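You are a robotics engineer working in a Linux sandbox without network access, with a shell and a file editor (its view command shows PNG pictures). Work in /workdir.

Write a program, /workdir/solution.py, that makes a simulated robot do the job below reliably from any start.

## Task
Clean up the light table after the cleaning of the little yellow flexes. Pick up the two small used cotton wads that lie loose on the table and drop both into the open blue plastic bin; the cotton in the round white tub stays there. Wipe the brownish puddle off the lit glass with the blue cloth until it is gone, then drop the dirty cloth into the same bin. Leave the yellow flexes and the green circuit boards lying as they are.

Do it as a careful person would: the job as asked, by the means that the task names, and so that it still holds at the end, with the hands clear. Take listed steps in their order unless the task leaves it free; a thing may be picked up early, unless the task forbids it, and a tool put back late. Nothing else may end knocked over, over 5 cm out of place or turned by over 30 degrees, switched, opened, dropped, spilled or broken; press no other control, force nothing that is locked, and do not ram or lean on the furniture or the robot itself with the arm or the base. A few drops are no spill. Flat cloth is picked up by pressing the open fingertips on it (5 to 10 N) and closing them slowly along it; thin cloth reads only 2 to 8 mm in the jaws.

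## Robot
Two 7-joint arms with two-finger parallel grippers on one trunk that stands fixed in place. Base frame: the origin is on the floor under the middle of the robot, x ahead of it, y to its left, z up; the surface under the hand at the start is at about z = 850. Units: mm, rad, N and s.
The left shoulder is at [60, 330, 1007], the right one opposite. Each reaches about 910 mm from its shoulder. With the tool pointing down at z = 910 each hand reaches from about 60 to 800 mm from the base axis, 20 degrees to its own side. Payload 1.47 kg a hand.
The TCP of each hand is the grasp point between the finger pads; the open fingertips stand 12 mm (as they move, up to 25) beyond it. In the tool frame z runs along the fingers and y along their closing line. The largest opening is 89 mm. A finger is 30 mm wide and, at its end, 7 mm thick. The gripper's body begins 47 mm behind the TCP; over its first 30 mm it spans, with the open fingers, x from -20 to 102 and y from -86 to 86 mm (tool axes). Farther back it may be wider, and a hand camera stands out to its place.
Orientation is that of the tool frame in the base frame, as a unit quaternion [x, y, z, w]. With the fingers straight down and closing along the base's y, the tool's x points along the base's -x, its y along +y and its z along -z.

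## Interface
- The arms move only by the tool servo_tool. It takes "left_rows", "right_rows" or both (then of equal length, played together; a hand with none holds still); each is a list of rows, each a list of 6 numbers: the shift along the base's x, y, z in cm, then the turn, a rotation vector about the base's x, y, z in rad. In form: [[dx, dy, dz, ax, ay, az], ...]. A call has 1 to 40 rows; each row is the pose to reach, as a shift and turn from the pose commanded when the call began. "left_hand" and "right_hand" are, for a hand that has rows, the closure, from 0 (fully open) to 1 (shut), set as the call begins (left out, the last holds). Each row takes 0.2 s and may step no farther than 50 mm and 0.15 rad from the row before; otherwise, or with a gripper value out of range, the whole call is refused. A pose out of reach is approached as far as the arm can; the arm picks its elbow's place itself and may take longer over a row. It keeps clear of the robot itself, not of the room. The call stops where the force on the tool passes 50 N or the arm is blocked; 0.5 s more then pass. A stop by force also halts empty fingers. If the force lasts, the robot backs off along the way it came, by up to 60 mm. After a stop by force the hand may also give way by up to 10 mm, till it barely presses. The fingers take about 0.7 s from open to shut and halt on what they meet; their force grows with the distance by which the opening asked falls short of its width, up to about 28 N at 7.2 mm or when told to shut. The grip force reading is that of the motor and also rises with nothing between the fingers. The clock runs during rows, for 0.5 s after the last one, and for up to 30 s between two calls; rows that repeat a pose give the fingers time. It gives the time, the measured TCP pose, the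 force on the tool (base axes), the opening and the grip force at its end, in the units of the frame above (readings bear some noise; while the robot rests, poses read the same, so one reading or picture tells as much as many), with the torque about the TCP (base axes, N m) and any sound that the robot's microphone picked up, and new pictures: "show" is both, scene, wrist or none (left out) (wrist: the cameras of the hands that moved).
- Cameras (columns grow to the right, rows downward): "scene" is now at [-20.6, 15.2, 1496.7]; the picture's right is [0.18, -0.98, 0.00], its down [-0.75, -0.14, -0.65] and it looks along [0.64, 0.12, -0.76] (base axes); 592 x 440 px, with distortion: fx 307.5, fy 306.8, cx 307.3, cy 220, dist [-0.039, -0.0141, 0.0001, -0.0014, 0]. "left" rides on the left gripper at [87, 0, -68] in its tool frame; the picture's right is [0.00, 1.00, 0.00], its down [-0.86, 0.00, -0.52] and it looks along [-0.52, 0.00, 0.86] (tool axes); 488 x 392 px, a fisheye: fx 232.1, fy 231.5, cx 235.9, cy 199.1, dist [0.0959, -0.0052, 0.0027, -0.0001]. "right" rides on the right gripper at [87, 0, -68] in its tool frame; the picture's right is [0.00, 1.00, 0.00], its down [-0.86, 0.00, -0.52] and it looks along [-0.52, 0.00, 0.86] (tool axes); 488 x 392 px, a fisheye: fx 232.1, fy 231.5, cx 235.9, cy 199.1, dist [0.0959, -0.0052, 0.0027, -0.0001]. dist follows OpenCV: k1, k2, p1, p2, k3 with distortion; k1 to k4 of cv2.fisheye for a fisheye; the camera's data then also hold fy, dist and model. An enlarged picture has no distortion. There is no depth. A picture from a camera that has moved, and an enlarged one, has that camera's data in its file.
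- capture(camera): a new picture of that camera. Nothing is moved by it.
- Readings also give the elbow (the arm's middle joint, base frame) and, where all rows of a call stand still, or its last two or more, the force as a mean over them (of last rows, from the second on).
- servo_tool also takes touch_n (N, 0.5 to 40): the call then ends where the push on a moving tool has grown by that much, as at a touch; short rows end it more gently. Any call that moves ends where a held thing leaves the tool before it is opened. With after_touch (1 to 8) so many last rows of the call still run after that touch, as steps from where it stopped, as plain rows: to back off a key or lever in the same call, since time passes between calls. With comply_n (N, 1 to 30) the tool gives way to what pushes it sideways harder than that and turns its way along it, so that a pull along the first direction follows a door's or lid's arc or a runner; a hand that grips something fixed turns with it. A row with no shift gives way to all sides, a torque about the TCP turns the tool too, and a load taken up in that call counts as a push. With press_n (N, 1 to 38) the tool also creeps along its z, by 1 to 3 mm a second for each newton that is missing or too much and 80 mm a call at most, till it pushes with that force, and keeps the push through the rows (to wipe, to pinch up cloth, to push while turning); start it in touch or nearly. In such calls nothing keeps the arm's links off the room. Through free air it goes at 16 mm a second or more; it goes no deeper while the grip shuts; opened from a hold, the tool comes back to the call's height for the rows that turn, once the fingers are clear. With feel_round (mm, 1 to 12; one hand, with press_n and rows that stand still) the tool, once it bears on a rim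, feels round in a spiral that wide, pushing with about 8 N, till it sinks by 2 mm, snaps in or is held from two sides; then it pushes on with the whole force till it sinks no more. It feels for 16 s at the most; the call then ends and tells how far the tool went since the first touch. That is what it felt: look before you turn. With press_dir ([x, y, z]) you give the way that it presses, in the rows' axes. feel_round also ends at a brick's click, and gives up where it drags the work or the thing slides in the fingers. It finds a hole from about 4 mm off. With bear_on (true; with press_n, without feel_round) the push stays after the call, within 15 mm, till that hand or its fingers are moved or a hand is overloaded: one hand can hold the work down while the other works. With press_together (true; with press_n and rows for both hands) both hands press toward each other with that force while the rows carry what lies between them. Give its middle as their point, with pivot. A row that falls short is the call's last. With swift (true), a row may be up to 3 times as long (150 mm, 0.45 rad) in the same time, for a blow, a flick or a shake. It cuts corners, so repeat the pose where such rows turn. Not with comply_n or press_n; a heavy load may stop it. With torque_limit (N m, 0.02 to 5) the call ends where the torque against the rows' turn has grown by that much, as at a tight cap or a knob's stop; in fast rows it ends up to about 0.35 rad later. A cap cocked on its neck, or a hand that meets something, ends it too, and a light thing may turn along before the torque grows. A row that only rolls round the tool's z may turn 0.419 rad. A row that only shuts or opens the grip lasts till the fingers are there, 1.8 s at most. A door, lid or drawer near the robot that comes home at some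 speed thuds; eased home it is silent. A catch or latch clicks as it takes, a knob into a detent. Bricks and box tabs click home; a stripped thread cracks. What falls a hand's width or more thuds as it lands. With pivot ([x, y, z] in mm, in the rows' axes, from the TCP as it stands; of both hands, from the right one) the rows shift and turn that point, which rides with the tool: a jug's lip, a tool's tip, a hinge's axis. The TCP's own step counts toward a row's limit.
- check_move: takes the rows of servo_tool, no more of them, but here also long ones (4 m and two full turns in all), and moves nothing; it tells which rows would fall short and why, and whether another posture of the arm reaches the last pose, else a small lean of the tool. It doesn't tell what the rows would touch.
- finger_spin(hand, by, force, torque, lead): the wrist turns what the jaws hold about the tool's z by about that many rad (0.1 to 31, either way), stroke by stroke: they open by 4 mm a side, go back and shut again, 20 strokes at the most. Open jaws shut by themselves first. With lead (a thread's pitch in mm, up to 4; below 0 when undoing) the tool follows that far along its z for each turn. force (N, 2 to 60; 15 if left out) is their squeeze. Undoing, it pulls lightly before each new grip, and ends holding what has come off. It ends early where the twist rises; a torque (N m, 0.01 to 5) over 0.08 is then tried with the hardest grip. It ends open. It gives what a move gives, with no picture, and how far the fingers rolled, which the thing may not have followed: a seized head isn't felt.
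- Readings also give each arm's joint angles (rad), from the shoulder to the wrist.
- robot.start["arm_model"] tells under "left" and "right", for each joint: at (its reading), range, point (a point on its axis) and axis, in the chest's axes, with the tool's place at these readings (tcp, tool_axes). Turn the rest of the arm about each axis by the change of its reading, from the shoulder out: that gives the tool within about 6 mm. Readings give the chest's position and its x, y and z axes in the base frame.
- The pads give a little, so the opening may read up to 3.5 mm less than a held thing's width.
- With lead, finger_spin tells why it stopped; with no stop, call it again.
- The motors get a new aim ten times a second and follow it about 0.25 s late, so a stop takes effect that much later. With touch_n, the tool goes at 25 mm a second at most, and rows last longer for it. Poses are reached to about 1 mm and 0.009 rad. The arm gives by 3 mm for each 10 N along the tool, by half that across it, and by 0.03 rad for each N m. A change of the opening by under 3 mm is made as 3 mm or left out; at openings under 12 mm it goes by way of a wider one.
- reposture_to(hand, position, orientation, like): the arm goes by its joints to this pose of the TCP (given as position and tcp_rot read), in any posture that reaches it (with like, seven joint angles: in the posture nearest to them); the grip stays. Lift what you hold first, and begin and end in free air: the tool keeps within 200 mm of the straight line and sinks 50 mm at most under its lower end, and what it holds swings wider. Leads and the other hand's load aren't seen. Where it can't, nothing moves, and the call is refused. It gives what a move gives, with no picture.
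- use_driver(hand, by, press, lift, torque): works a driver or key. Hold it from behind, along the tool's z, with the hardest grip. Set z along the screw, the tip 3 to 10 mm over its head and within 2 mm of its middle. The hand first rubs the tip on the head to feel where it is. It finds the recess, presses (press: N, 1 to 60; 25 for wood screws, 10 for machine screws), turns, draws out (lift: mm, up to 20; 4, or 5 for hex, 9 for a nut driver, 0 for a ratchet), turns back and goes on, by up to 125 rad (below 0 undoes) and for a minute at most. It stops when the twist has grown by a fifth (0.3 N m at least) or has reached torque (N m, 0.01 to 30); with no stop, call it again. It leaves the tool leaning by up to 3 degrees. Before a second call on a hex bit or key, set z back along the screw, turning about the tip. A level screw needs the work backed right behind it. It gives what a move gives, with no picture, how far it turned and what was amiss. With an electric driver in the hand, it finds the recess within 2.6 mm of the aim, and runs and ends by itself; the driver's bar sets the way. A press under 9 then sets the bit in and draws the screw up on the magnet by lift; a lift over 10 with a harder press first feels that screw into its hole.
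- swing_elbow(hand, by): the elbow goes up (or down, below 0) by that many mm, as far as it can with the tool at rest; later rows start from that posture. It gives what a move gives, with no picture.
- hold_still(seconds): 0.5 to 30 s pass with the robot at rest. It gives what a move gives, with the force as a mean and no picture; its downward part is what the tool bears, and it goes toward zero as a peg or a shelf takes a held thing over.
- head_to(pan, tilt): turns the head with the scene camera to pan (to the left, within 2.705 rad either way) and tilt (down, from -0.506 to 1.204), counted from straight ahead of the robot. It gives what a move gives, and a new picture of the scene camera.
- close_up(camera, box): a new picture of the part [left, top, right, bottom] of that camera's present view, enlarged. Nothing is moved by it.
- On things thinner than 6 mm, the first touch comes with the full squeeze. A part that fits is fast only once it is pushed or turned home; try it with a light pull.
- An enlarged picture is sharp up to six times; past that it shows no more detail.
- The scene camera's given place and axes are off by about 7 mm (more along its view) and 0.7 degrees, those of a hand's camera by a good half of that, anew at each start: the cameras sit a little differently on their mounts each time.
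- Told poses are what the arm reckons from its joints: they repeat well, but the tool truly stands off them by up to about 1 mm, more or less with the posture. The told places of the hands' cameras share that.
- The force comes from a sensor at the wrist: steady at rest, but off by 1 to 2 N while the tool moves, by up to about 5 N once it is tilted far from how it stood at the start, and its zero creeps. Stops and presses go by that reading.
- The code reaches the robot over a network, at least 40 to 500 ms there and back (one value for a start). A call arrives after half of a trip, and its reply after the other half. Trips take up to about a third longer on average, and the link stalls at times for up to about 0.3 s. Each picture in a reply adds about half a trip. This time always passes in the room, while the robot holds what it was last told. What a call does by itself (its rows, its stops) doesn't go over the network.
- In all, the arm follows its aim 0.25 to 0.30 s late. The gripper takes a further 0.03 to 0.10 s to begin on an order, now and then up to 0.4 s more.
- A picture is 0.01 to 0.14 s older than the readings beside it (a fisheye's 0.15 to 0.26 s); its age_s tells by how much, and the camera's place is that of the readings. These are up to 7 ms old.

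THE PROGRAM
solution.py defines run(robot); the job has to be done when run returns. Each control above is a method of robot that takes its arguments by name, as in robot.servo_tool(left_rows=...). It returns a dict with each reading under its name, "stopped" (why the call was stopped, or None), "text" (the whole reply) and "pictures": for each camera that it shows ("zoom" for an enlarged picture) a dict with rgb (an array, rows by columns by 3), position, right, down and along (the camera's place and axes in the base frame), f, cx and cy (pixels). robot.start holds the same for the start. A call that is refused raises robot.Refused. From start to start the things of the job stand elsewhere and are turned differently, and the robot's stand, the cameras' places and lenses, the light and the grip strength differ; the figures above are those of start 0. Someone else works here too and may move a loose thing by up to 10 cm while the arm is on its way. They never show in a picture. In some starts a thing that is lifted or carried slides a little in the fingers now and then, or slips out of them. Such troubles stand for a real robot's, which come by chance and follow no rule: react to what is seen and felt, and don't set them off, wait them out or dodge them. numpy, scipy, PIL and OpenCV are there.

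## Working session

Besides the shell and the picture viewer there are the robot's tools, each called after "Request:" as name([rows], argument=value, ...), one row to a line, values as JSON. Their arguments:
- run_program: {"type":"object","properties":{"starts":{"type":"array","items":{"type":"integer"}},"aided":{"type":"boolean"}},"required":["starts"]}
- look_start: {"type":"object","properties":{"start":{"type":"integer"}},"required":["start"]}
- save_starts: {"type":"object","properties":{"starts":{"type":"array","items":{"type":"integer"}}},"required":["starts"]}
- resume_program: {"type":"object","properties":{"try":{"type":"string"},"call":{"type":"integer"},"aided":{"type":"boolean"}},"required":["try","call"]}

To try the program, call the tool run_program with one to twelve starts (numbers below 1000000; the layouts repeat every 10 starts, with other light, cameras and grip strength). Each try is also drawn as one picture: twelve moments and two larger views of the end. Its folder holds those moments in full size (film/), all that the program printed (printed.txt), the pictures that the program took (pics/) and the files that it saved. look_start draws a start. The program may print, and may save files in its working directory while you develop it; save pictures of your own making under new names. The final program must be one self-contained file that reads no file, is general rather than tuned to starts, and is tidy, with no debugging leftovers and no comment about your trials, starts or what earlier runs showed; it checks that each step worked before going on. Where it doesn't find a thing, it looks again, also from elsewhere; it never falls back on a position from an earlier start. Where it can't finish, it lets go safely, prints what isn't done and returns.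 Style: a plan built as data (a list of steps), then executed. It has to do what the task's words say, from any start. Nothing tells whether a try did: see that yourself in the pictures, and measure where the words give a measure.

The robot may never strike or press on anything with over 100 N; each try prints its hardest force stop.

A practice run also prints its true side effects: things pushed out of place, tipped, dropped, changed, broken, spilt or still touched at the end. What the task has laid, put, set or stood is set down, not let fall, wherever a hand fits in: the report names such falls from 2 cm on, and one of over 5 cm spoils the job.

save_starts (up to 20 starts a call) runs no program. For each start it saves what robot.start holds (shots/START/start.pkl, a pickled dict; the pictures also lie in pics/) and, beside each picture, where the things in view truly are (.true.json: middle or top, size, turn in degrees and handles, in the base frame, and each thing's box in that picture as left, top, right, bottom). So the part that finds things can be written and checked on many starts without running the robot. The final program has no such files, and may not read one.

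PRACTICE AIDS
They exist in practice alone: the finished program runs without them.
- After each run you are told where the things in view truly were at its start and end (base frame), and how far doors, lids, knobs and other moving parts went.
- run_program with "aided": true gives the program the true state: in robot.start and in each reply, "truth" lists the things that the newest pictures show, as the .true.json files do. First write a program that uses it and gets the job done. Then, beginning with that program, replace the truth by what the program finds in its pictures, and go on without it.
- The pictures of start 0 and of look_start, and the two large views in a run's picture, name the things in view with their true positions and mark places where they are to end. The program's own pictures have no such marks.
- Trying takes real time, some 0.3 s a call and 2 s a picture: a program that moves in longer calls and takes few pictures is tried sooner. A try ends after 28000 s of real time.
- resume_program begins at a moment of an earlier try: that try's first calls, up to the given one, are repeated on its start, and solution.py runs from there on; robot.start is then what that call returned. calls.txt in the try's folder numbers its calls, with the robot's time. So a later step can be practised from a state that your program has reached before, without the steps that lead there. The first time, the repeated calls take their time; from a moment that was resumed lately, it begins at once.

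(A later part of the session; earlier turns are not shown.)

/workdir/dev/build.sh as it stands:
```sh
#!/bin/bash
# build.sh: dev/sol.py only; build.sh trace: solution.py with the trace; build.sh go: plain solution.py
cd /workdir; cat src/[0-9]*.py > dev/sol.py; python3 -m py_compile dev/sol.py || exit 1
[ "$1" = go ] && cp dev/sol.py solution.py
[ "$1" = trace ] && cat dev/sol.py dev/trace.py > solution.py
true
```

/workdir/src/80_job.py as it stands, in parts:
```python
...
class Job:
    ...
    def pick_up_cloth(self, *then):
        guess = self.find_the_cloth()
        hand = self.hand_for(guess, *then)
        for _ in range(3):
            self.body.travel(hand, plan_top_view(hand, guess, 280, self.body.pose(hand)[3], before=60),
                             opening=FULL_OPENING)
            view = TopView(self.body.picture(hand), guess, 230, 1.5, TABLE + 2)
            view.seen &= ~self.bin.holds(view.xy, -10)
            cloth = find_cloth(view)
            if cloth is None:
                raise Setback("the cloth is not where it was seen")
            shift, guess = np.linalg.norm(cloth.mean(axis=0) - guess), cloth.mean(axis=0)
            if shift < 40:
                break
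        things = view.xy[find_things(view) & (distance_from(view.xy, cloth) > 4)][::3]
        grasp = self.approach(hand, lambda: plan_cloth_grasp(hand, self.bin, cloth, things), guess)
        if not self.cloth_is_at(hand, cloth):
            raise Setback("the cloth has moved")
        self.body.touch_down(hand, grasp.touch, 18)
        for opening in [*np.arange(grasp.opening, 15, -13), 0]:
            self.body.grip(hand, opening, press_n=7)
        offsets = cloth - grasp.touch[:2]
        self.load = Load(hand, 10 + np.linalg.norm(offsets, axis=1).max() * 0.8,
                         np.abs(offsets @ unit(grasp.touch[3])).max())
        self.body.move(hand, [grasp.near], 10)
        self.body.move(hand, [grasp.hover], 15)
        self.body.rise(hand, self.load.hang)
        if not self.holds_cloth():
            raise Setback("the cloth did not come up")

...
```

```bash
cd /workdir && for d in runs/003_start0 runs/004_start0 runs/005_start0 runs/006_start0; do echo == $d; ls $d | head -20 | tr '\n' ' '; echo; done; cat runs/004_start0/printed.txt | cut -c1-220 | head -60
```

```text
== runs/003_start0
calls.txt film film.png head.pkl pics printed.txt r1.pkl r2.pkl r2z.pkl r3.pkl r4.pkl r5.pkl r5z.pkl solution.py zoom.pkl 
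== runs/004_start0
calls.txt film film.png pics printed.txt solution.py 
== runs/005_start0
calls.txt film film.png log.txt pics printed.txt solution.py 
== runs/006_start0
calls.txt film film.png log.txt pics printed.txt solution.py 
t=2.3 left p=[330.1, 480.7, 1199.6] F=[0.4, 0.0, 0.1] w=88.9 gf=0.0 j=[1.115, -0.941, -0.679, 1.73, -0.637, 2.121, -2.843] el=[-4.1, 535.0, 1212.9] stop=None
t=4.5 right p=[330.2, -479.9, 1199.6] F=[0.0, 0.7, -0.2] w=88.9 gf=0.0 j=[1.098, -0.927, -0.682, 1.731, -0.625, 2.112, -2.855] el=[-6.3, -532.0, 1216.0] stop=None
t=9.2 right p=[329.4, -480.1, 1200.5] F=[0.3, -0.1, 0.0] w=88.9 gf=0.0 j=[-1.986, 0.96, 2.468, 1.723, -0.658, 2.15, -2.815] el=[3.2, -541.1, 1208.9] stop=None
t: 9.2
left_position: [330.5, 479.9, 1199.9]
left_tcp_rot: [0.0, 1.0, 0.0, 0.002]
left_wrist_force: [-0.1, 0.3, 0.0]
left_ft_torque: [-0.04, -0.01, 0.0]
left_grip_width: 88.9
left_finger_force: 0.1
le
t=13.8 left p=[330.2, 480.0, 1200.2] F=[-0.1, 0.0, -0.2] w=88.9 gf=0.0 j=[-1.965, 0.97, 2.466, 1.717, -0.665, 2.161, -2.803] el=[6.1, 543.9, 1206.0] stop=None
t: 13.8
left_position: [330.2, 480.0, 1200.2]
left_tcp_rot: [0.001, 1.0, -0.001, -0.001]
left_wrist_force: [-0.1, 0.0, -0.2]
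left_ft_torque: [-0.01, -0.02, 0.0]
left_grip_width: 88.9
left_finger_force
t=17.3 right p=[590.5, -202.1, 1050.0] F=[0.0, 0.4, -0.2] w=88.9 gf=0.1 j=[-0.754, 0.609, 1.396, 1.484, -0.6, 1.539, -2.512] el=[223.0, -412.1, 1242.1] stop=None
t=20.1 right p=[589.3, -197.7, 884.7] F=[-0.1, 0.0, 0.2] w=88.9 gf=0.1 j=[-0.756, 0.75, 1.251, 1.806, -0.777, 1.182, -2.398] el=[247.9, -439.1, 1210.0] stop=None
t=23.4 right p=[590.6, -199.8, 862.4] F=[-0.5, 0.0, 0.5] w=88.9 gf=0.4 j=[-0.74, 0.777, 1.213, 1.824, -0.806, 1.141, -2.388] el=[254.1, -440.9, 1203.2] stop=stopped in row 14 (right hand): the force on the tool changed b
t=24.5 right p=[590.6, -199.8, 862.4] F=[-0.5, 0.0, 0.1] w=88.9 gf=0.1 j=[-0.74, 0.777, 1.213, 1.824, -0.806, 1.14, -2.388] el=[254.1, -440.9, 1203.2] stop=None
t=25.3 right p=[589.3, -200.7, 884.9] F=[0.2, -0.1, 0.5] w=88.9 gf=0.0 j=[-0.759, 0.744, 1.246, 1.808, -0.768, 1.176, -2.398] el=[247.0, -439.0, 1211.2] stop=None
t=26.8 right p=[590.8, -199.6, 884.9] F=[0.0, 0.1, 0.4] w=66.7 gf=0.1 j=[-0.747, 0.75, 1.241, 1.792, -0.766, 1.192, -2.41] el=[249.7, -437.9, 1210.1] stop=None
t=29.4 right p=[589.7, -199.3, 869.7] F=[0.1, -0.1, 0.7] w=66.7 gf=0.0 j=[-0.744, 0.761, 1.22, 1.82, -0.789, 1.15, -2.395] el=[252.0, -438.9, 1207.0] stop=stopped in row 10 (right hand): the force on the tool changed by 
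t=30.4 right p=[589.6, -199.1, 869.7] F=[0.0, -0.1, 0.4] w=66.7 gf=0.1 j=[-0.744, 0.761, 1.22, 1.822, -0.789, 1.15, -2.395] el=[252.0, -438.9, 1207.0] stop=None
t=31.3 right p=[590.5, -200.3, 885.4] F=[-0.2, -0.1, 0.6] w=66.7 gf=0.1 j=[-0.754, 0.742, 1.241, 1.805, -0.763, 1.178, -2.402] el=[247.0, -438.0, 1212.0] stop=None
t=32.8 right p=[590.2, -200.2, 884.0] F=[0.0, 0.4, 0.3] w=44.9 gf=0.0 j=[-0.752, 0.744, 1.239, 1.805, -0.766, 1.178, -2.409] el=[248.0, -438.0, 1211.1] stop=None
t=34.9 right p=[590.2, -199.9, 873.8] F=[0.1, 0.4, 0.6] w=44.9 gf=0.0 j=[-0.745, 0.754, 1.223, 1.815, -0.78, 1.157, -2.402] el=[250.9, -439.0, 1208.0] stop=stopped in row 8 (right hand): the force on the tool changed by 
t=36.0 right p=[590.2, -200.0, 873.8] F=[0.0, 0.3, 0.4] w=44.9 gf=0.1 j=[-0.745, 0.754, 1.223, 1.815, -0.78, 1.157, -2.402] el=[250.9, -439.0, 1208.0] stop=None
t=37.0 right p=[589.5, -200.1, 884.7] F=[-0.3, -0.4, 0.1] w=44.9 gf=0.1 j=[-0.759, 0.735, 1.241, 1.817, -0.764, 1.164, -2.4] el=[246.2, -438.1, 1213.0] stop=None
t=38.4 right p=[590.2, -199.4, 884.9] F=[0.1, 0.2, -0.1] w=33.9 gf=0.1 j=[-0.749, 0.742, 1.237, 1.803, -0.761, 1.18, -2.412] el=[247.8, -437.0, 1211.7] stop=None
t=40.5 right p=[590.2, -200.2, 875.0] F=[-0.3, -0.1, 1.0] w=33.9 gf=0.1 j=[-0.744, 0.75, 1.222, 1.812, -0.773, 1.159, -2.407] el=[250.1, -437.9, 1209.1] stop=stopped in row 7 (right hand): the force on the tool changed b
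t=41.6 right p=[590.3, -200.3, 875.0] F=[-0.2, 0.1, 0.7] w=33.9 gf=0.0 j=[-0.744, 0.752, 1.222, 1.812, -0.773, 1.159, -2.407] el=[250.1, -437.9, 1209.1] stop=None
t=42.5 right p=[589.8, -199.8, 884.3] F=[-0.5, 0.2, -0.5] w=33.9 gf=0.2 j=[-0.749, 0.737, 1.234, 1.806, -0.759, 1.173, -2.403] el=[247.0, -436.9, 1212.0] stop=None
t=44.0 right p=[589.8, -199.5, 885.6] F=[-0.1, 0.3, 0.2] w=21.8 gf=0.1 j=[-0.75, 0.733, 1.237, 1.806, -0.757, 1.175, -2.405] el=[247.2, -435.9, 1213.1] stop=None
t=46.0 right p=[589.9, -199.8, 875.5] F=[0.1, 0.1, 0.7] w=21.8 gf=0.2 j=[-0.744, 0.747, 1.22, 1.815, -0.771, 1.155, -2.407] el=[250.2, -436.9, 1210.2] stop=stopped in row 7 (right hand): the force on the tool changed by 
t=47.0 right p=[589.9, -199.8, 875.5] F=[0.1, 0.2, 0.3] w=21.8 gf=0.0 j=[-0.744, 0.745, 1.22, 1.815, -0.773, 1.155, -2.407] el=[250.2, -436.9, 1210.2] stop=None
t=47.9 right p=[589.7, -200.0, 885.2] F=[-0.1, -0.1, 0.3] w=21.8 gf=0.1 j=[-0.759, 0.728, 1.237, 1.819, -0.759, 1.159, -2.403] el=[244.8, -437.1, 1213.9] stop=None
t=49.4 right p=[590.6, -199.9, 884.1] F=[-0.1, 0.7, -0.1] w=0.0 gf=22.5 j=[-0.752, 0.738, 1.234, 1.806, -0.754, 1.168, -2.412] el=[247.0, -437.0, 1211.8] stop=None
t=51.5 right p=[589.8, -200.6, 874.6] F=[0.2, 0.2, 0.8] w=0.0 gf=22.6 j=[-0.749, 0.745, 1.218, 1.82, -0.766, 1.147, -2.405] el=[249.0, -438.0, 1210.1] stop=stopped in row 7 (right hand): the force on the tool changed by 
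t=52.6 right p=[589.8, -200.6, 874.6] F=[0.0, 0.0, 0.6] w=0.0 gf=22.6 j=[-0.749, 0.745, 1.22, 1.82, -0.766, 1.147, -2.405] el=[249.0, -438.0, 1210.1] stop=None
t=53.4 right p=[590.6, -200.2, 885.0] F=[-0.2, 0.3, 0.0] w=0.0 gf=22.9 j=[-0.747, 0.731, 1.23, 1.805, -0.756, 1.171, -2.417] el=[247.0, -434.9, 1213.1] stop=None
t=54.9 right p=[529.2, -160.8, 899.3] F=[0.0, 0.2, 0.1] w=44.9 gf=0.1 j=[-0.85, 0.609, 1.379, 1.995, -0.675, 1.121, -2.321] el=[215.1, -428.0, 1242.0] stop=None
t=58.6 right p=[530.0, -160.2, 873.8] F=[-0.5, 0.2, 0.4] w=44.9 gf=0.1 j=[-0.808, 0.635, 1.316, 2.018, -0.716, 1.07, -2.29] el=[223.8, -427.9, 1235.0] stop=stopped in row 16 (right hand): the force on the tool changed by
t=60.6 right p=[530.5, -160.8, 876.0] F=[0.1, -0.2, 1.7] w=0.8 gf=27.7 j=[-0.813, 0.634, 1.321, 2.016, -0.714, 1.072, -2.295] el=[222.9, -429.0, 1234.9] stop=None
t: 60.6
left_position: [330.0, 479.8, 1200.2]
left_tcp_rot: [0.001, 1.0, -0.001, -0.002]
left_wrist_force: [0.1, 0.1, 0.0]
left_mean force: [0.06, 0.09, -0.02]
left_ft_torque: [-0.01, 0.02, 0.0]
left_grip_width: 88.9
left_finger_force: 0.1
left_joint angles: [-1.963, 0.97, 2.468, 1.717, -0.665, 2.162, -2.801]
left_elbow: [6.0, 543.9, 1206.0]
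right_position: [530.5, -160.8, 876.0]
right_tcp_rot: [0.002, 1.0, -0.001, 0.0]
right_wrist_force: [0.1, -0.2, 1.7]
```

```bash
cd /workdir && grep -n -B3 -A12 "gf=" runs/006_start0/log.txt | cut -c1-130 | sed -n 1,60p; grep -n -i "press_n" runs/006_start0/solution.py
```

```text
1:t=79.7 right p=[554.8, -9.4, 1030.6] F=[0.2, 0.3, 0.2] w=7.0 gf=16.6 j=[0.887, 0.429, -0.424, 1.328, 0.175, 1.417, -2.672] el=[1
2:t=81.9 right p=[555.1, -61.0, 899.9] F=[0.0, -0.1, 0.3] w=7.0 gf=16.9 j=[0.906, 0.412, -0.475, 1.749, 0.216, 1.033, -2.782] el=[
3:t=84.3 right p=[555.5, -59.5, 881.3] F=[0.3, 0.0, 1.9] w=7.0 gf=16.7 j=[0.895, 0.436, -0.457, 1.766, 0.225, 0.991, -2.793] el=[1
4:t=92.7 right p=[580.6, -57.7, 880.0] F=[0.3, 1.6, 5.5] w=7.0 gf=17.2 j=[0.672, 0.48, -0.229, 1.667, 0.127, 1.004, -2.747] el=[20
5-[{'name': 'microfibre cloth', 'centre': [581.0, -60.0, 858.0], 'corners': [[655.0, -76.0, 866.0], [637.0, -23.0, 860.0], [511.0,
6:t=94.6 right p=[580.0, -60.2, 1024.9] F=[0.2, 0.0, -0.7] w=7.0 gf=16.8 j=[0.639, 0.4, -0.211, 1.356, 0.079, 1.4, -2.704] el=[196
7:t=97.4 right p=[399.7, -250.3, 1030.6] F=[0.0, 0.0, -0.3] w=7.0 gf=17.0 j=[0.614, -0.469, -0.312, 2.281, -0.147, 1.311, -2.773] 
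8:t=100.2 right p=[555.4, -10.0, 1031.1] F=[0.1, 0.2, 0.2] w=7.0 gf=17.3 j=[0.71, 0.41, -0.182, 1.325, 0.07, 1.415, -2.611] el=[19
9:t=102.4 right p=[554.7, -59.6, 898.9] F=[0.0, 0.2, 0.5] w=7.0 gf=17.0 j=[0.684, 0.38, -0.215, 1.754, 0.099, 1.018, -2.702] el=[1
10:t=104.8 right p=[555.4, -59.6, 880.9] F=[0.7, -0.1, 2.4] w=7.0 gf=17.3 j=[0.675, 0.401, -0.202, 1.778, 0.101, 0.965, -2.71] el=
11:t=113.3 right p=[580.0, -56.5, 879.8] F=[0.0, 2.2, 5.9] w=7.0 gf=17.1 j=[0.513, 0.469, -0.035, 1.669, 0.019, 0.997, -2.674] el=
12-[{'name': 'microfibre cloth', 'centre': [580.0, -57.0, 858.0], 'corners': [[655.0, -75.0, 859.0], [638.0, -24.0, 859.0], [514.0
13:t=115.3 right p=[580.4, -59.9, 1025.4] F=[-0.3, 0.1, -0.8] w=7.0 gf=16.9 j=[0.489, 0.398, -0.012, 1.349, 0.003, 1.407, -2.656] 
14:t=118.1 right p=[398.9, -249.6, 1030.4] F=[0.0, -0.2, 0.0] w=7.0 gf=17.1 j=[0.405, -0.452, -0.143, 2.288, -0.063, 1.299, -2.852
52:        rep = r.upd(robot.servo_tool(right_rows=rows, press_n=6)); r.show(h, rep); log(truth(rep, 'microfibre cloth'))
```

```bash
cd /workdir && grep -n "gf=" runs/005_start0/log.txt | cut -c1-110 | tail -32; grep -n -i -B4 -A4 "press_n" runs/005_start0/solution.py | cut -c1-200
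```

```text
1:t=2.3 left p=[330.1, 480.7, 1199.6] F=[0.4, 0.0, 0.1] w=88.9 gf=0.0 j=[1.115, -0.941, -0.679, 1.73, -0.637, 
2:t=5.0 right p=[343.1, -201.7, 1050.0] F=[-0.3, 0.1, 0.6] w=88.9 gf=0.1 j=[0.967, -0.641, -0.4, 2.32, -0.236,
3:t=6.5 right p=[342.7, -202.4, 880.1] F=[0.0, -0.2, 0.2] w=88.9 gf=0.1 j=[0.944, -0.487, -0.527, 2.71, -0.309
4:t=8.7 right p=[343.9, -201.8, 863.8] F=[0.2, 0.0, 0.7] w=88.9 gf=0.3 j=[0.949, -0.442, -0.545, 2.733, -0.309
5:t=9.9 right p=[344.4, -200.9, 863.4] F=[-1.1, 0.1, 8.5] w=89.3 gf=0.6 j=[0.949, -0.44, -0.545, 2.733, -0.309
6:t=12.1 right p=[344.2, -201.2, 867.4] F=[-0.3, -0.1, 5.3] w=76.8 gf=1.4 j=[0.944, -0.452, -0.534, 2.731, -0.
7:t=13.7 right p=[344.6, -200.8, 871.5] F=[1.0, 0.3, 6.0] w=59.7 gf=0.4 j=[0.944, -0.464, -0.534, 2.726, -0.31
8:t=15.4 right p=[344.9, -200.9, 873.6] F=[0.8, 0.7, 7.7] w=49.1 gf=0.7 j=[0.942, -0.469, -0.532, 2.723, -0.31
9:t=17.0 right p=[344.0, -201.4, 876.0] F=[0.3, 0.1, 6.5] w=34.3 gf=0.1 j=[0.941, -0.478, -0.529, 2.723, -0.31
10:t=23.1 right p=[344.5, -201.4, 876.7] F=[-0.3, 0.6, 6.1] w=21.4 gf=0.9 j=[0.941, -0.475, -0.527, 2.716, -0.
11:t=24.5 right p=[344.6, -201.3, 876.7] F=[-0.3, 0.7, 6.0] w=12.1 gf=0.8 j=[0.941, -0.476, -0.529, 2.719, -0.
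12:t=25.9 right p=[344.3, -201.3, 876.6] F=[-0.5, 0.7, 8.1] w=7.4 gf=19.3 j=[0.939, -0.48, -0.529, 2.721, -0.3
13:t=28.0 right p=[341.7, -202.4, 1025.9] F=[-0.2, 0.1, 0.3] w=7.0 gf=17.0 j=[0.944, -0.637, -0.398, 2.386, -0
15:t=30.9 right p=[555.0, -10.1, 1030.9] F=[0.4, -0.2, 0.3] w=7.0 gf=17.1 j=[0.911, 0.438, -0.459, 1.323, 0.19
17:t=33.0 right p=[555.2, -9.9, 899.0] F=[-0.1, 0.0, 0.4] w=7.0 gf=16.8 j=[0.935, 0.501, -0.445, 1.614, 0.237,
18:t=35.6 right p=[555.4, -10.4, 878.9] F=[0.1, 0.0, 1.5] w=7.0 gf=17.0 j=[0.956, 0.525, -0.468, 1.648, 0.267,
20:t=40.0 right p=[556.7, 48.2, 878.3] F=[-0.4, -2.0, 6.4] w=7.0 gf=16.9 j=[0.934, 0.634, -0.379, 1.459, 0.248
22:t=42.5 right p=[554.8, 49.7, 1025.9] F=[-0.3, 0.1, 0.2] w=7.0 gf=16.8 j=[0.899, 0.593, -0.4, 1.091, 0.218, 
24:t=46.0 right p=[400.3, -249.6, 1029.7] F=[0.1, 0.4, -0.1] w=7.0 gf=16.9 j=[0.846, -0.513, -0.497, 2.278, -0
43-    r.move(h, [343, -202, 1050], down(0), show='wrist')
44-    r.move(h, [343, -202, 880], down(0))
45-    r.move(h, [343, -202, 850], down(0), step=3, touch_n=4)
46-    for g in (0.0, 0.15, 0.3, 0.45, 0.6, 0.75, 0.86, 1.0):
47:        rep = r.upd(robot.servo_tool(right_rows=[[0,0,0,0,0,0]]*3, right_hand=g, press_n=7, show='wrist' if g in (0.45, 1.0) else 'none')); r.show(h, rep)
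48-    rep = r.move(h, [343, -202, 1030], down(0), step=25, show='both'); log(truth(rep, 'microfibre cloth'))
49-    robot.close_up(camera='scene', box=[300, 100, 500, 300])
50-    rep = r.move(h, [555, -10, 1030], down(0), step=30, show='both'); log(truth(rep, 'microfibre cloth'))
51-    r.move(h, [555, -10, 900], down(0), step=20)
52-    rep = r.move(h, [555, -10, 865], down(0), step=3, touch_n=4, show='both'); log(truth(rep, 'microfibre cloth'))
53-    robot.close_up(camera='scene', box=[220, 120, 380, 240])
54-    rows = [[0, -k * 1.0, 0, 0, 0, 0] for k in range(1, 7)] + [[0, -6 + k * 1.0, 0, 0, 0, 0] for k in range(1, 13)]
55:    rep = r.upd(robot.servo_tool(right_rows=rows, press_n=6, show='both')); r.show(h, rep); log(truth(rep, 'microfibre cloth'))
56-    robot.close_up(camera='scene', box=[220, 120, 380, 240])
57-    p = r.pos(h)
58-    rep = r.move(h, [p[0], p[1], 1030], down(0), step=25, show='both'); log(truth(rep, 'microfibre cloth'))
59-    rep = r.move(h, [400, -250, 1030], down(0), step=25, show='both'); log(truth(rep, 'microfibre cloth'))
```

```bash
cd /workdir && python3 - <<'E'
import re
p='src/80_job.py'; s=open(p).read()
s=s.replace("for opening in [*np.arange(grasp.opening, 15, -13), 0]:","for opening in [*np.arange(grasp.opening, 25, -13), 22, 12, 0]:")
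open(p,'w').write(s)
E
dev/build.sh trace
cat > dev/lg.sh <<'E'
#!/bin/bash
# short view of a log: no plain moves, no joint angles
f=$1/log.txt; shift
grep -v "TRUTH microfibre\|close_up\|capture" $f | sed -e 's/ j=\[[^]]*\]//' -e 's/stopped in row [0-9]* ([a-z]* hand): the force on the tool changed.*/TOUCH/' -e "s/\(_hand': 0\.[0-9][0-9]\)[0-9]*/\1/" -e 's/\(\.[0-9][0-9]\)[0-9][0-9]*/\1/g' | cut -c1-${W:-170}
E
chmod +x dev/lg.sh
```

```text
(no output)
```

Request:
run_program(starts=[1,2,3,5,6,7,8], aided=true)

```text
start 1: the program ran to its end; ended at 246 s after 107 calls; force stops 0; side effects: none; picture: runs/012_start1/film.png
truly, at the start (base frame, mm): used cotton wad middle [530.0, -111.0, 853.0]; parts bin middle [359.0, 244.0, 912.0], turned 23.0 degrees; cotton wad middle [608.0, 210.0, 854.0]; microfibre cloth middle [343.0, -152.0, 851.0], its own corners [[266.0, -78.0, 851.0], [270.0, -225.0, 851.0], [417.0, -225.0, 851.0], [413.0, -78.0, 851.0]], 100% lying open; curled end of the flex middle [539.0, -325.0, 856.0], turned to 1.3 degrees (shut 0.0, open 80.0); driver flex middle [541.0, -299.0, 854.0], turned -94.0 degrees; clear flex box middle [555.0, -310.0, 864.0], turned -90.0 degrees; curled end of the flex middle [573.0, -323.0, 856.0], turned to 1.3 degrees (shut 0.0, open 80.0); middle of the flex middle [572.0, -310.0, 854.0], turned to 0.0 degrees (shut 0.0, open 80.0); driver flex middle [571.0, -297.0, 854.0], turned -87.0 degrees
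truly, at the end (base frame, mm): parts bin middle [359.0, 244.0, 912.0], turned 23.0 degrees; microfibre cloth middle [356.0, 249.0, 867.0], its own corners [[375.0, 175.0, 855.0], [397.0, 202.0, 856.0], [357.0, 320.0, 855.0], [308.0, 279.0, 855.0]], 38% lying open; driver flex middle [499.0, 614.0, 850.0], turned -18.0 degrees; curled end of the flex middle [539.0, -325.0, 856.0], turned to 1.3 degrees (shut 0.0, open 80.0); middle of the flex middle [512.0, 610.0, 850.0], turned to 0.0 degrees (shut 0.0, open 80.0); curled end of the flex middle [524.0, 606.0, 852.0], turned to 1.3 degrees (shut 0.0, open 80.0); middle of the flex middle [540.0, -312.0, 854.0], turned to 0.0 degrees (shut 0.0, open 80.0); driver flex middle [541.0, -299.0, 854.0], turned -94.0 degrees; clear flex box middle [555.0, -310.0, 864.0], turned -90.0 degrees
truly, parts that move: curled end of the flex turns from 0 (shut) to 80 (open) degrees: 1.3 at the start, 1.3 to 1.3 on the way, 1.3 at the end; curled end of the flex turns from 0 (shut) to 80 (open) degrees: 1.3 at the start, 1.3 to 1.3 on the way, 1.3 at the end; middle of the flex turns from 0 (shut) to 80 (open) degrees: 0 at the start, 0 to 0 on the way, 0 at the end; middle of the flex turns from 0 (shut) to 80 (open) degrees: 0 at the start, 0 to 0 on the way, 0 at the end; curled end of the flex turns from 0 (shut) to 80 (open) degrees: 1.3 at the start, 1.3 to 1.3 on the way, 1.3 at the end; middle of the flex turns from 0 (shut) to 80 (open) degrees: 0 at the start, 0 to 0 on the way, 0 at the end; tweezer leg turns from 0 (shut) to 4 (open) degrees: -0 at the start, -0 to -0 on the way, -0 at the end; solvent dish slides from 0 (shut) to 6 (open) mm: -0 at the start, -0 to -0 on the way, -0 at the end
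Done: the first cotton wad is in the bin.
Done: the second cotton wad is in the bin.
Done: the puddle is wiped off the glass.
Done: the cloth is in the bin.
Done: the hands are clear.

start 2: the program ran to its end; ended at 408 s after 174 calls; force stops 0; side effects: none; picture: runs/012_start2/film.png
truly, at the start (base frame, mm): used cotton wad middle [530.0, -111.0, 853.0]; parts bin middle [341.0, 223.0, 912.0], turned 129.0 degrees; cotton wad middle [608.0, 210.0, 854.0]; microfibre cloth middle [343.0, -152.0, 851.0], its own corners [[266.0, -78.0, 851.0], [270.0, -225.0, 851.0], [417.0, -225.0, 851.0], [413.0, -78.0, 851.0]], 100% lying open; curled end of the flex middle [539.0, -325.0, 856.0], turned to 1.3 degrees (shut 0.0, open 80.0); middle of the flex middle [540.0, -312.0, 854.0], turned to 0.0 degrees (shut 0.0, open 80.0); driver flex middle [541.0, -299.0, 854.0], turned -94.0 degrees; clear flex box middle [555.0, -310.0, 864.0], turned -90.0 degrees; curled end of the flex middle [573.0, -323.0, 856.0], turned to 1.3 degrees (shut 0.0, open 80.0); middle of the flex middle [572.0, -310.0, 854.0], turned to 0.0 degrees (shut 0.0, open 80.0); driver flex middle [571.0, -297.0, 854.0], turned -87.0 degrees; driver flex middle [597.0, 254.0, 850.0], turned -28.0 degrees
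truly, at the end (base frame, mm): parts bin middle [341.0, 223.0, 912.0], turned 129.0 degrees; microfibre cloth middle [331.0, 217.0, 868.0], its own corners [[264.0, 215.0, 855.0], [289.0, 162.0, 855.0], [364.0, 198.0, 855.0], [365.0, 256.0, 855.0]], 35% lying open; driver flex middle [499.0, 614.0, 850.0], turned -18.0 degrees; curled end of the flex middle [539.0, -325.0, 856.0], turned to 1.3 degrees (shut 0.0, open 80.0); middle of the flex middle [512.0, 610.0, 850.0], turned to 0.0 degrees (shut 0.0, open 80.0); curled end of the flex middle [524.0, 606.0, 852.0], turned to 1.3 degrees (shut 0.0, open 80.0); middle of the flex middle [540.0, -312.0, 854.0], turned to 0.0 degrees (shut 0.0, open 80.0); driver flex middle [541.0, -299.0, 854.0], turned -94.0 degrees; clear flex box middle [555.0, -310.0, 864.0], turned -90.0 degrees
truly, parts that move: curled end of the flex turns from 0 (shut) to 80 (open) degrees: 1.3 at the start, 1.3 to 1.3 on the way, 1.3 at the end; middle of the flex turns from 0 (shut) to 80 (open) degrees: 0 at the start, 0 to 0 on the way, 0 at the end; curled end of the flex turns from 0 (shut) to 80 (open) degrees: 1.3 at the start, 1.3 to 1.3 on the way, 1.3 at the end; middle of the flex turns from 0 (shut) to 80 (open) degrees: 0 at the start, 0 to 0 on the way, 0 at the end; middle of the flex turns from 0 (shut) to 80 (open) degrees: 0 at the start, 0 to 0 on the way, 0 at the end; curled end of the flex turns from 0 (shut) to 80 (open) degrees: 1.3 at the start, 1.3 to 1.3 on the way, 1.3 at the end; tweezer leg turns from 0 (shut) to 4 (open) degrees: -0 at the start, -0 to -0 on the way, -0 at the end; solvent dish slides from 0 (shut) to 6 (open) mm: -0 at the start, -0 to -0 on the way, -0 at the end
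Done: the first cotton wad is in the bin.
Done: the second cotton wad is in the bin.
Done: the puddle is wiped off the glass.
Setback: the cloth did not land in the bin.
Setback: the cloth is not in view.
Setback: the cloth is not where it was seen.
Setback: the cloth is not in view.
Setback: the cloth is not where it was seen.
Setback: the cloth is not where it was seen.
NOT done: the cloth is in the bin.
Done: the hands are clear.

start 3: the program ran to its end; ended at 265 s after 108 calls; force stops 0; side effects: none; picture: runs/012_start3/film.png
truly, at the start (base frame, mm): used cotton wad middle [530.0, -111.0, 853.0]; parts bin middle [380.0, 60.0, 912.0], turned 11.0 degrees; cotton wad middle [608.0, 210.0, 854.0]; microfibre cloth middle [343.0, -152.0, 851.0], its own corners [[266.0, -78.0, 851.0], [270.0, -225.0, 851.0], [417.0, -225.0, 851.0], [413.0, -78.0, 851.0]], 100% lying open; driver flex middle [597.0, 253.0, 850.0], turned -28.0 degrees; middle of the flex middle [608.0, 247.0, 850.0], turned to 0.0 degrees (shut 0.0, open 80.0); curled end of the flex middle [620.0, 241.0, 852.0], turned to 1.3 degrees (shut 0.0, open 80.0)
truly, at the end (base frame, mm): used cotton wad middle [388.0, 71.0, 859.0]; parts bin middle [380.0, 60.0, 912.0], turned 11.0 degrees; microfibre cloth middle [383.0, 74.0, 869.0], its own corners [[327.0, 103.0, 855.0], [366.0, 11.0, 855.0], [418.0, 33.0, 855.0], [398.0, 133.0, 855.0]], 33% lying open; driver flex middle [499.0, 614.0, 850.0], turned -18.0 degrees; curled end of the flex middle [539.0, -325.0, 856.0], turned to 1.3 degrees (shut 0.0, open 80.0); middle of the flex middle [512.0, 610.0, 850.0], turned to 0.0 degrees (shut 0.0, open 80.0); curled end of the flex middle [525.0, 606.0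, 852.0], turned to 1.3 degrees (shut 0.0, open 80.0); driver flex middle [541.0, -299.0, 854.0], turned -94.0 degrees; clear flex box middle [555.0, -310.0, 864.0], turned -90.0 degrees
truly, parts that move: middle of the flex turns from 0 (shut) to 80 (open) degrees: 0 at the start, 0 to 0 on the way, 0 at the end; curled end of the flex turns from 0 (shut) to 80 (open) degrees: 1.3 at the start, 1.3 to 1.3 on the way, 1.3 at the end; curled end of the flex turns from 0 (shut) to 80 (open) degrees: 1.3 at the start, 1.3 to 1.3 on the way, 1.3 at the end; curled end of the flex turns from 0 (shut) to 80 (open) degrees: 1.3 at the start, 1.3 to 1.3 on the way, 1.3 at the end; tweezer leg turns from 0 (shut) to 4 (open) degrees: -0 at the start, -0 to -0 on the way, -0 at the end; solvent dish slides from 0 (shut) to 6 (open) mm: -0 at the start, -0 to -0 on the way, -0 at the end; dispenser lid turns from 0 (shut) to 115 (open) degrees: 115 at the start, 115 to 115 on the way, 115 at the end; curled end of the flex turns from 0 (shut) to 80 (open) degrees: 1.3 at the start, 1.3 to 1.3 on the way, 1.3 at the end
Done: the first cotton wad is in the bin.
Done: the second cotton wad is in the bin.
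Done: the puddle is wiped off the glass.
Done: the cloth is in the bin.
Done: the hands are clear.

start 5: the program ran to its end; ended at 862 s after 439 calls; force stops 0; side effects: none; picture: runs/012_start5/film.png
truly, at the start (base frame, mm): used cotton wad middle [530.0, -61.0, 853.0]; parts bin middle [572.0, 355.0, 912.0], turned -141.0 degrees; microfibre cloth middle [343.0, -102.0, 851.0], its own corners [[266.0, -28.0, 851.0], [270.0, -175.0, 851.0], [417.0, -175.0, 851.0], [413.0, -28.0, 851.0]], 100% lying open
truly, at the end (base frame, mm): parts bin middle [571.0, 355.0, 912.0], turned -141.0 degrees; cotton wad middle [656.0, 245.0, 854.0]; microfibre cloth middle [573.0, 338.0, 866.0], its own corners [[608.0, 277.0, 855.0], [640.0, 333.0, 855.0], [540.0, 395.0, 855.0], [537.0, 354.0, 855.0]], 36% lying open
truly, parts that move: curled end of the flex turns from 0 (shut) to 80 (open) degrees: 1.3 at the start, 1.3 to 1.4 on the way, 1.3 at the end; middle of the flex turns from 0 (shut) to 80 (open) degrees: 0 at the start, 0 to 0 on the way, 0 at the end; curled end of the flex turns from 0 (shut) to 80 (open) degrees: 1.1 at the start, 1.1 to 1.1 on the way, 1.1 at the end; curled end of the flex turns from 0 (shut) to 80 (open) degrees: 1.3 at the start, 1.3 to 1.3 on the way, 1.3 at the end; middle of the flex turns from 0 (shut) to 80 (open) degrees: 0 at the start, 0 to 0 on the way, 0 at the end; middle of the flex turns from 0 (shut) to 80 (open) degrees: 0 at the start, 0 to 0 on the way, 0 at the end; curled end of the flex turns from 0 (shut) to 80 (open) degrees: 1.3 at the start, 1.3 to 1.3 on the way, 1.3 at the end; tweezer leg turns from 0 (shut) to 4 (open) degrees: -0 at the start, -0 to -0 on the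 way, -0 at the end
Setback: the bin's place is unsure.
Setback: no wad lies where one was seen.
Setback: the fingers did not meet the table where it should be.
Setback: the bin's place is unsure.
Setback: the fingers did not meet the table where it should be.
Setback: the bin's place is unsure.
NOT done: the first cotton wad is in the bin.
Setback: the bin's place is unsure.
Setback: no wad lies where one was seen.
Setback: the bin's place is unsure.
Setback: no wad lies where one was seen.
Setback: the bin's place is unsure.
Setback: no wad lies where one was seen.
NOT done: the second cotton wad is in the bin.
Done: the puddle is wiped off the glass.
Setback: the cloth did not land in the bin.
Setback: the cloth is not in view.
Setback: the cloth is not in view.
Setback: the cloth is not in view.
Setback: the cloth is not in view.
Setback: the cloth is not in view.
NOT done: the cloth is in the bin.
Done: the hands are clear.

start 6: the program ran to its end; ended at 288 s after 139 calls; force stops 0; side effects: none; picture: runs/012_start6/film.png
truly, at the start (base frame, mm): used cotton wad middle [530.0, -111.0, 853.0]; parts bin middle [334.0, 76.0, 912.0], turned 81.0 degrees; cotton wad middle [608.0, 210.0, 854.0]; microfibre cloth middle [343.0, -152.0, 851.0], its own corners [[266.0, -78.0, 851.0], [270.0, -225.0, 851.0], [417.0, -225.0, 851.0], [413.0, -78.0, 851.0]], 100% lying open
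truly, at the end (base frame, mm): parts bin middle [334.0, 76.0, 912.0], turned 81.0 degrees; microfibre cloth middle [330.0, 80.0, 867.0], its own corners [[406.0, 59.0, 855.0], [385.0, 74.0, 857.0], [266.0, 125.0, 855.0], [293.0, 54.0, 855.0]], 37% lying open; driver flex middle [499.0, 614.0, 850.0], turned -18.0 degrees; curled end of the flex middle [539.0, -325.0, 856.0], turned to 1.3 degrees (shut 0.0, open 80.0); middle of the flex middle [512.0, 610.0, 850.0], turned to 0.0 degrees (shut 0.0, open 80.0); curled end of the flex middle [525.0, 606.0, 852.0], turned to 1.3 degrees (shut 0.0, open 80.0); middle of the flex middle [540.0, -312.0, 854.0], turned to 0.0 degrees (shut 0.0, open 80.0); driver flex middle [541.0, -299.0, 854.0], turned -94.0 degrees; clear flex box middle [555.0, -310.0, 864.0], turned -90.0 degrees
truly, parts that move: middle of the flex turns from 0 (shut) to 80 (open) degrees: 0 at the start, 0 to 0 on the way, 0 at the end; curled end of the flex turns from 0 (shut) to 80 (open) degrees: 1.3 at the start, 1.3 to 1.3 on the way, 1.3 at the end; curled end of the flex turns from 0 (shut) to 80 (open) degrees: 1.3 at the start, 1.3 to 1.3 on the way, 1.3 at the end; curled end of the flex turns from 0 (shut) to 80 (open) degrees: 1.3 at the start, 1.3 to 1.3 on the way, 1.3 at the end; tweezer leg turns from 0 (shut) to 4 (open) degrees: -0 at the start, -0 to -0 on the way, -0 at the end; solvent dish slides from 0 (shut) to 6 (open) mm: -0 at the start, -0 to -0 on the way, -0 at the end; dispenser lid turns from 0 (shut) to 115 (open) degrees: 115 at the start, 115 to 115 on the way, 115 at the end; curled end of the flex turns from 0 (shut) to 80 (open) degrees: 1.3 at the start, 1.3 to 1.3 on the way, 1.3 at the end
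Done: the first cotton wad is in the bin.
Setback: the bin's place is unsure.
Setback: no wad lies where one was seen.
Done: the second cotton wad is in the bin.
Done: the puddle is wiped off the glass.
Done: the cloth is in the bin.
Done: the hands are clear.

start 7: the program ran to its end; ended at 508 s after 249 calls; force stops 0; side effects: none; picture: runs/012_start7/film.png
truly, at the start (base frame, mm): used cotton wad middle [530.0, -161.0, 853.0]; parts bin middle [309.0, 216.0, 912.0], turned 23.0 degrees; cotton wad middle [608.0, 160.0, 854.0]; microfibre cloth middle [343.0, -202.0, 851.0], its own corners [[266.0, -128.0, 851.0], [270.0, -275.0, 851.0], [417.0, -275.0, 851.0], [413.0, -128.0, 851.0]], 100% lying open; curled end of the flex middle [539.0, -375.0, 856.0], turned to 1.3 degrees (shut 0.0, open 80.0); clear flex box middle [555.0, -360.0, 864.0], turned -90.0 degrees
truly, at the end (base frame, mm): parts bin middle [309.0, 216.0, 912.0], turned 23.0 degrees; microfibre cloth middle [315.0, 232.0, 866.0], its own corners [[323.0, 305.0, 855.0], [280.0, 294.0, 855.0], [304.0, 176.0, 855.0], [357.0, 194.0, 855.0]], 37% lying open; driver flex middle [499.0, 564.0, 850.0], turned -18.0 degrees; middle of the flex middle [512.0, 560.0, 850.0], turned to 0.0 degrees (shut 0.0, open 80.0); curled end of the flex middle [539.0, -375.0, 856.0], turned to 1.3 degrees (shut 0.0, open 80.0); curled end of the flex middle [524.0, 556.0, 852.0], turned to 1.3 degrees (shut 0.0, open 80.0); middle of the flex middle [540.0, -362.0, 854.0], turned to 0.0 degrees (shut 0.0, open 80.0); driver flex middle [541.0, -349.0, 854.0], turned -94.0 degrees; clear flex box middle [555.0, -360.0, 864.0], turned -90.0 degrees; curled end of the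 flex middle [573.0, -373.0, 856.0], turned to 1.3 degrees (shut 0.0, open 80.0); middle of the flex middle [572.0, -360.0, 854.0], turned to 0.0 degrees (shut 0.0, open 80.0); driver flex middle [571.0, -347.0, 854.0], turned -87.0 degrees
truly, parts that move: curled end of the flex turns from 0 (shut) to 80 (open) degrees: 1.3 at the start, 1.3 to 1.3 on the way, 1.3 at the end; middle of the flex turns from 0 (shut) to 80 (open) degrees: 0 at the start, 0 to 0 on the way, 0 at the end; curled end of the flex turns from 0 (shut) to 80 (open) degrees: 1.3 at the start, 1.3 to 1.3 on the way, 1.3 at the end; curled end of the flex turns from 0 (shut) to 80 (open) degrees: 1.3 at the start, 1.3 to 1.3 on the way, 1.3 at the end; middle of the flex turns from 0 (shut) to 80 (open) degrees: 0 at the start, 0 to 0 on the way, 0 at the end; curled end of the flex turns from 0 (shut) to 80 (open) degrees: 1.3 at the start, 1.3 to 1.3 on the way, 1.3 at the end; middle of the flex turns from 0 (shut) to 80 (open) degrees: 0 at the start, 0 to 0 on the way, 0 at the end; tweezer leg turns from 0 (shut) to 4 (open) degrees: -0 at the start, -0 to -0 on the way, -0 at the end
Setback: reposture_to was refused: it found no way there; nothing moved.
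Done: the first cotton wad is in the bin.
Setback: no wad lies where one was seen.
Setback: no wad lies where one was seen.
Setback: no wad lies where one was seen.
Setback: no wad lies where one was seen.
Done: the second cotton wad is in the bin.
Done: the puddle is wiped off the glass.
Done: the cloth is in the bin.
Done: the hands are clear.

start 8: the program ran to its end; ended at 233 s after 111 calls; force stops 0; side effects: none; picture: runs/012_start8/film.png
truly, at the start (base frame, mm): used cotton wad middle [530.0, -211.0, 853.0]; parts bin middle [262.0, 62.0, 912.0], turned 8.0 degrees; cotton wad middle [608.0, 110.0, 854.0]; microfibre cloth middle [343.0, -252.0, 851.0], its own corners [[266.0, -178.0, 851.0], [270.0, -325.0, 851.0], [417.0, -325.0, 851.0], [413.0, -178.0, 851.0]], 100% lying open
truly, at the end (base frame, mm): used cotton wad middle [293.0, 84.0, 859.0]; parts bin middle [262.0, 62.0, 912.0], turned 8.0 degrees; cotton wad middle [253.0, 75.0, 858.0]; microfibre cloth middle [258.0, 86.0, 867.0], its own corners [[299.0, 149.0, 855.0], [203.0, 128.0, 855.0], [261.0, 22.0, 856.0], [274.0, 35.0, 855.0]], 38% lying open; driver flex middle [499.0, 514.0, 850.0], turned -18.0 degrees; middle of the flex middle [512.0, 510.0, 850.0], turned to 0.0 degrees (shut 0.0, open 80.0); curled end of the flex middle [524.0, 506.0, 852.0], turned to 1.3 degrees (shut 0.0, open 80.0); curled end of the flex middle [539.0, -425.0, 856.0], turned to 1.3 degrees (shut 0.0, open 80.0); middle of the flex middle [540.0, -412.0, 854.0], turned to 0.0 degrees (shut 0.0, open 80.0); driver flex middle [541.0, -399.0, 854.0], turned -94.0 degrees; clear flex box middle [555.0, -410.0, 864.0], turned -90.0 degrees; curled end of the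 flex middle [573.0, -423.0, 856.0], turned to 1.3 degrees (shut 0.0, open 80.0); middle of the flex middle [572.0, -410.0, 854.0], turned to 0.0 degrees (shut 0.0, open 80.0); driver flex middle [571.0, -397.0, 854.0], turned -87.0 degrees; notched circuit board middle [564.0, 522.0, 851.0], turned -79.0 degrees
truly, parts that move: middle of the flex turns from 0 (shut) to 80 (open) degrees: 0 at the start, 0 to 0 on the way, 0 at the end; curled end of the flex turns from 0 (shut) to 80 (open) degrees: 1.3 at the start, 1.3 to 1.3 on the way, 1.3 at the end; middle of the flex turns from 0 (shut) to 80 (open) degrees: 0 at the start, 0 to 0 on the way, 0 at the end; curled end of the flex turns from 0 (shut) to 80 (open) degrees: 1.3 at the start, 1.3 to 1.3 on the way, 1.3 at the end; curled end of the flex turns from 0 (shut) to 80 (open) degrees: 1.3 at the start, 1.3 to 1.3 on the way, 1.3 at the end; middle of the flex turns from 0 (shut) to 80 (open) degrees: 0 at the start, 0 to 0 on the way, 0 at the end; curled end of the flex turns from 0 (shut) to 80 (open) degrees: 1.3 at the start, 1.3 to 1.3 on the way, 1.3 at the end; middle of the flex turns from 0 (shut) to 80 (open) degrees: 0 at the start, 0 to 0 on the way, 0 at the end
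Done: the first cotton wad is in the bin.
Done: the second cotton wad is in the bin.
Done: the puddle is wiped off the glass.
Done: the cloth is in the bin.
Done: the hands are clear.
```

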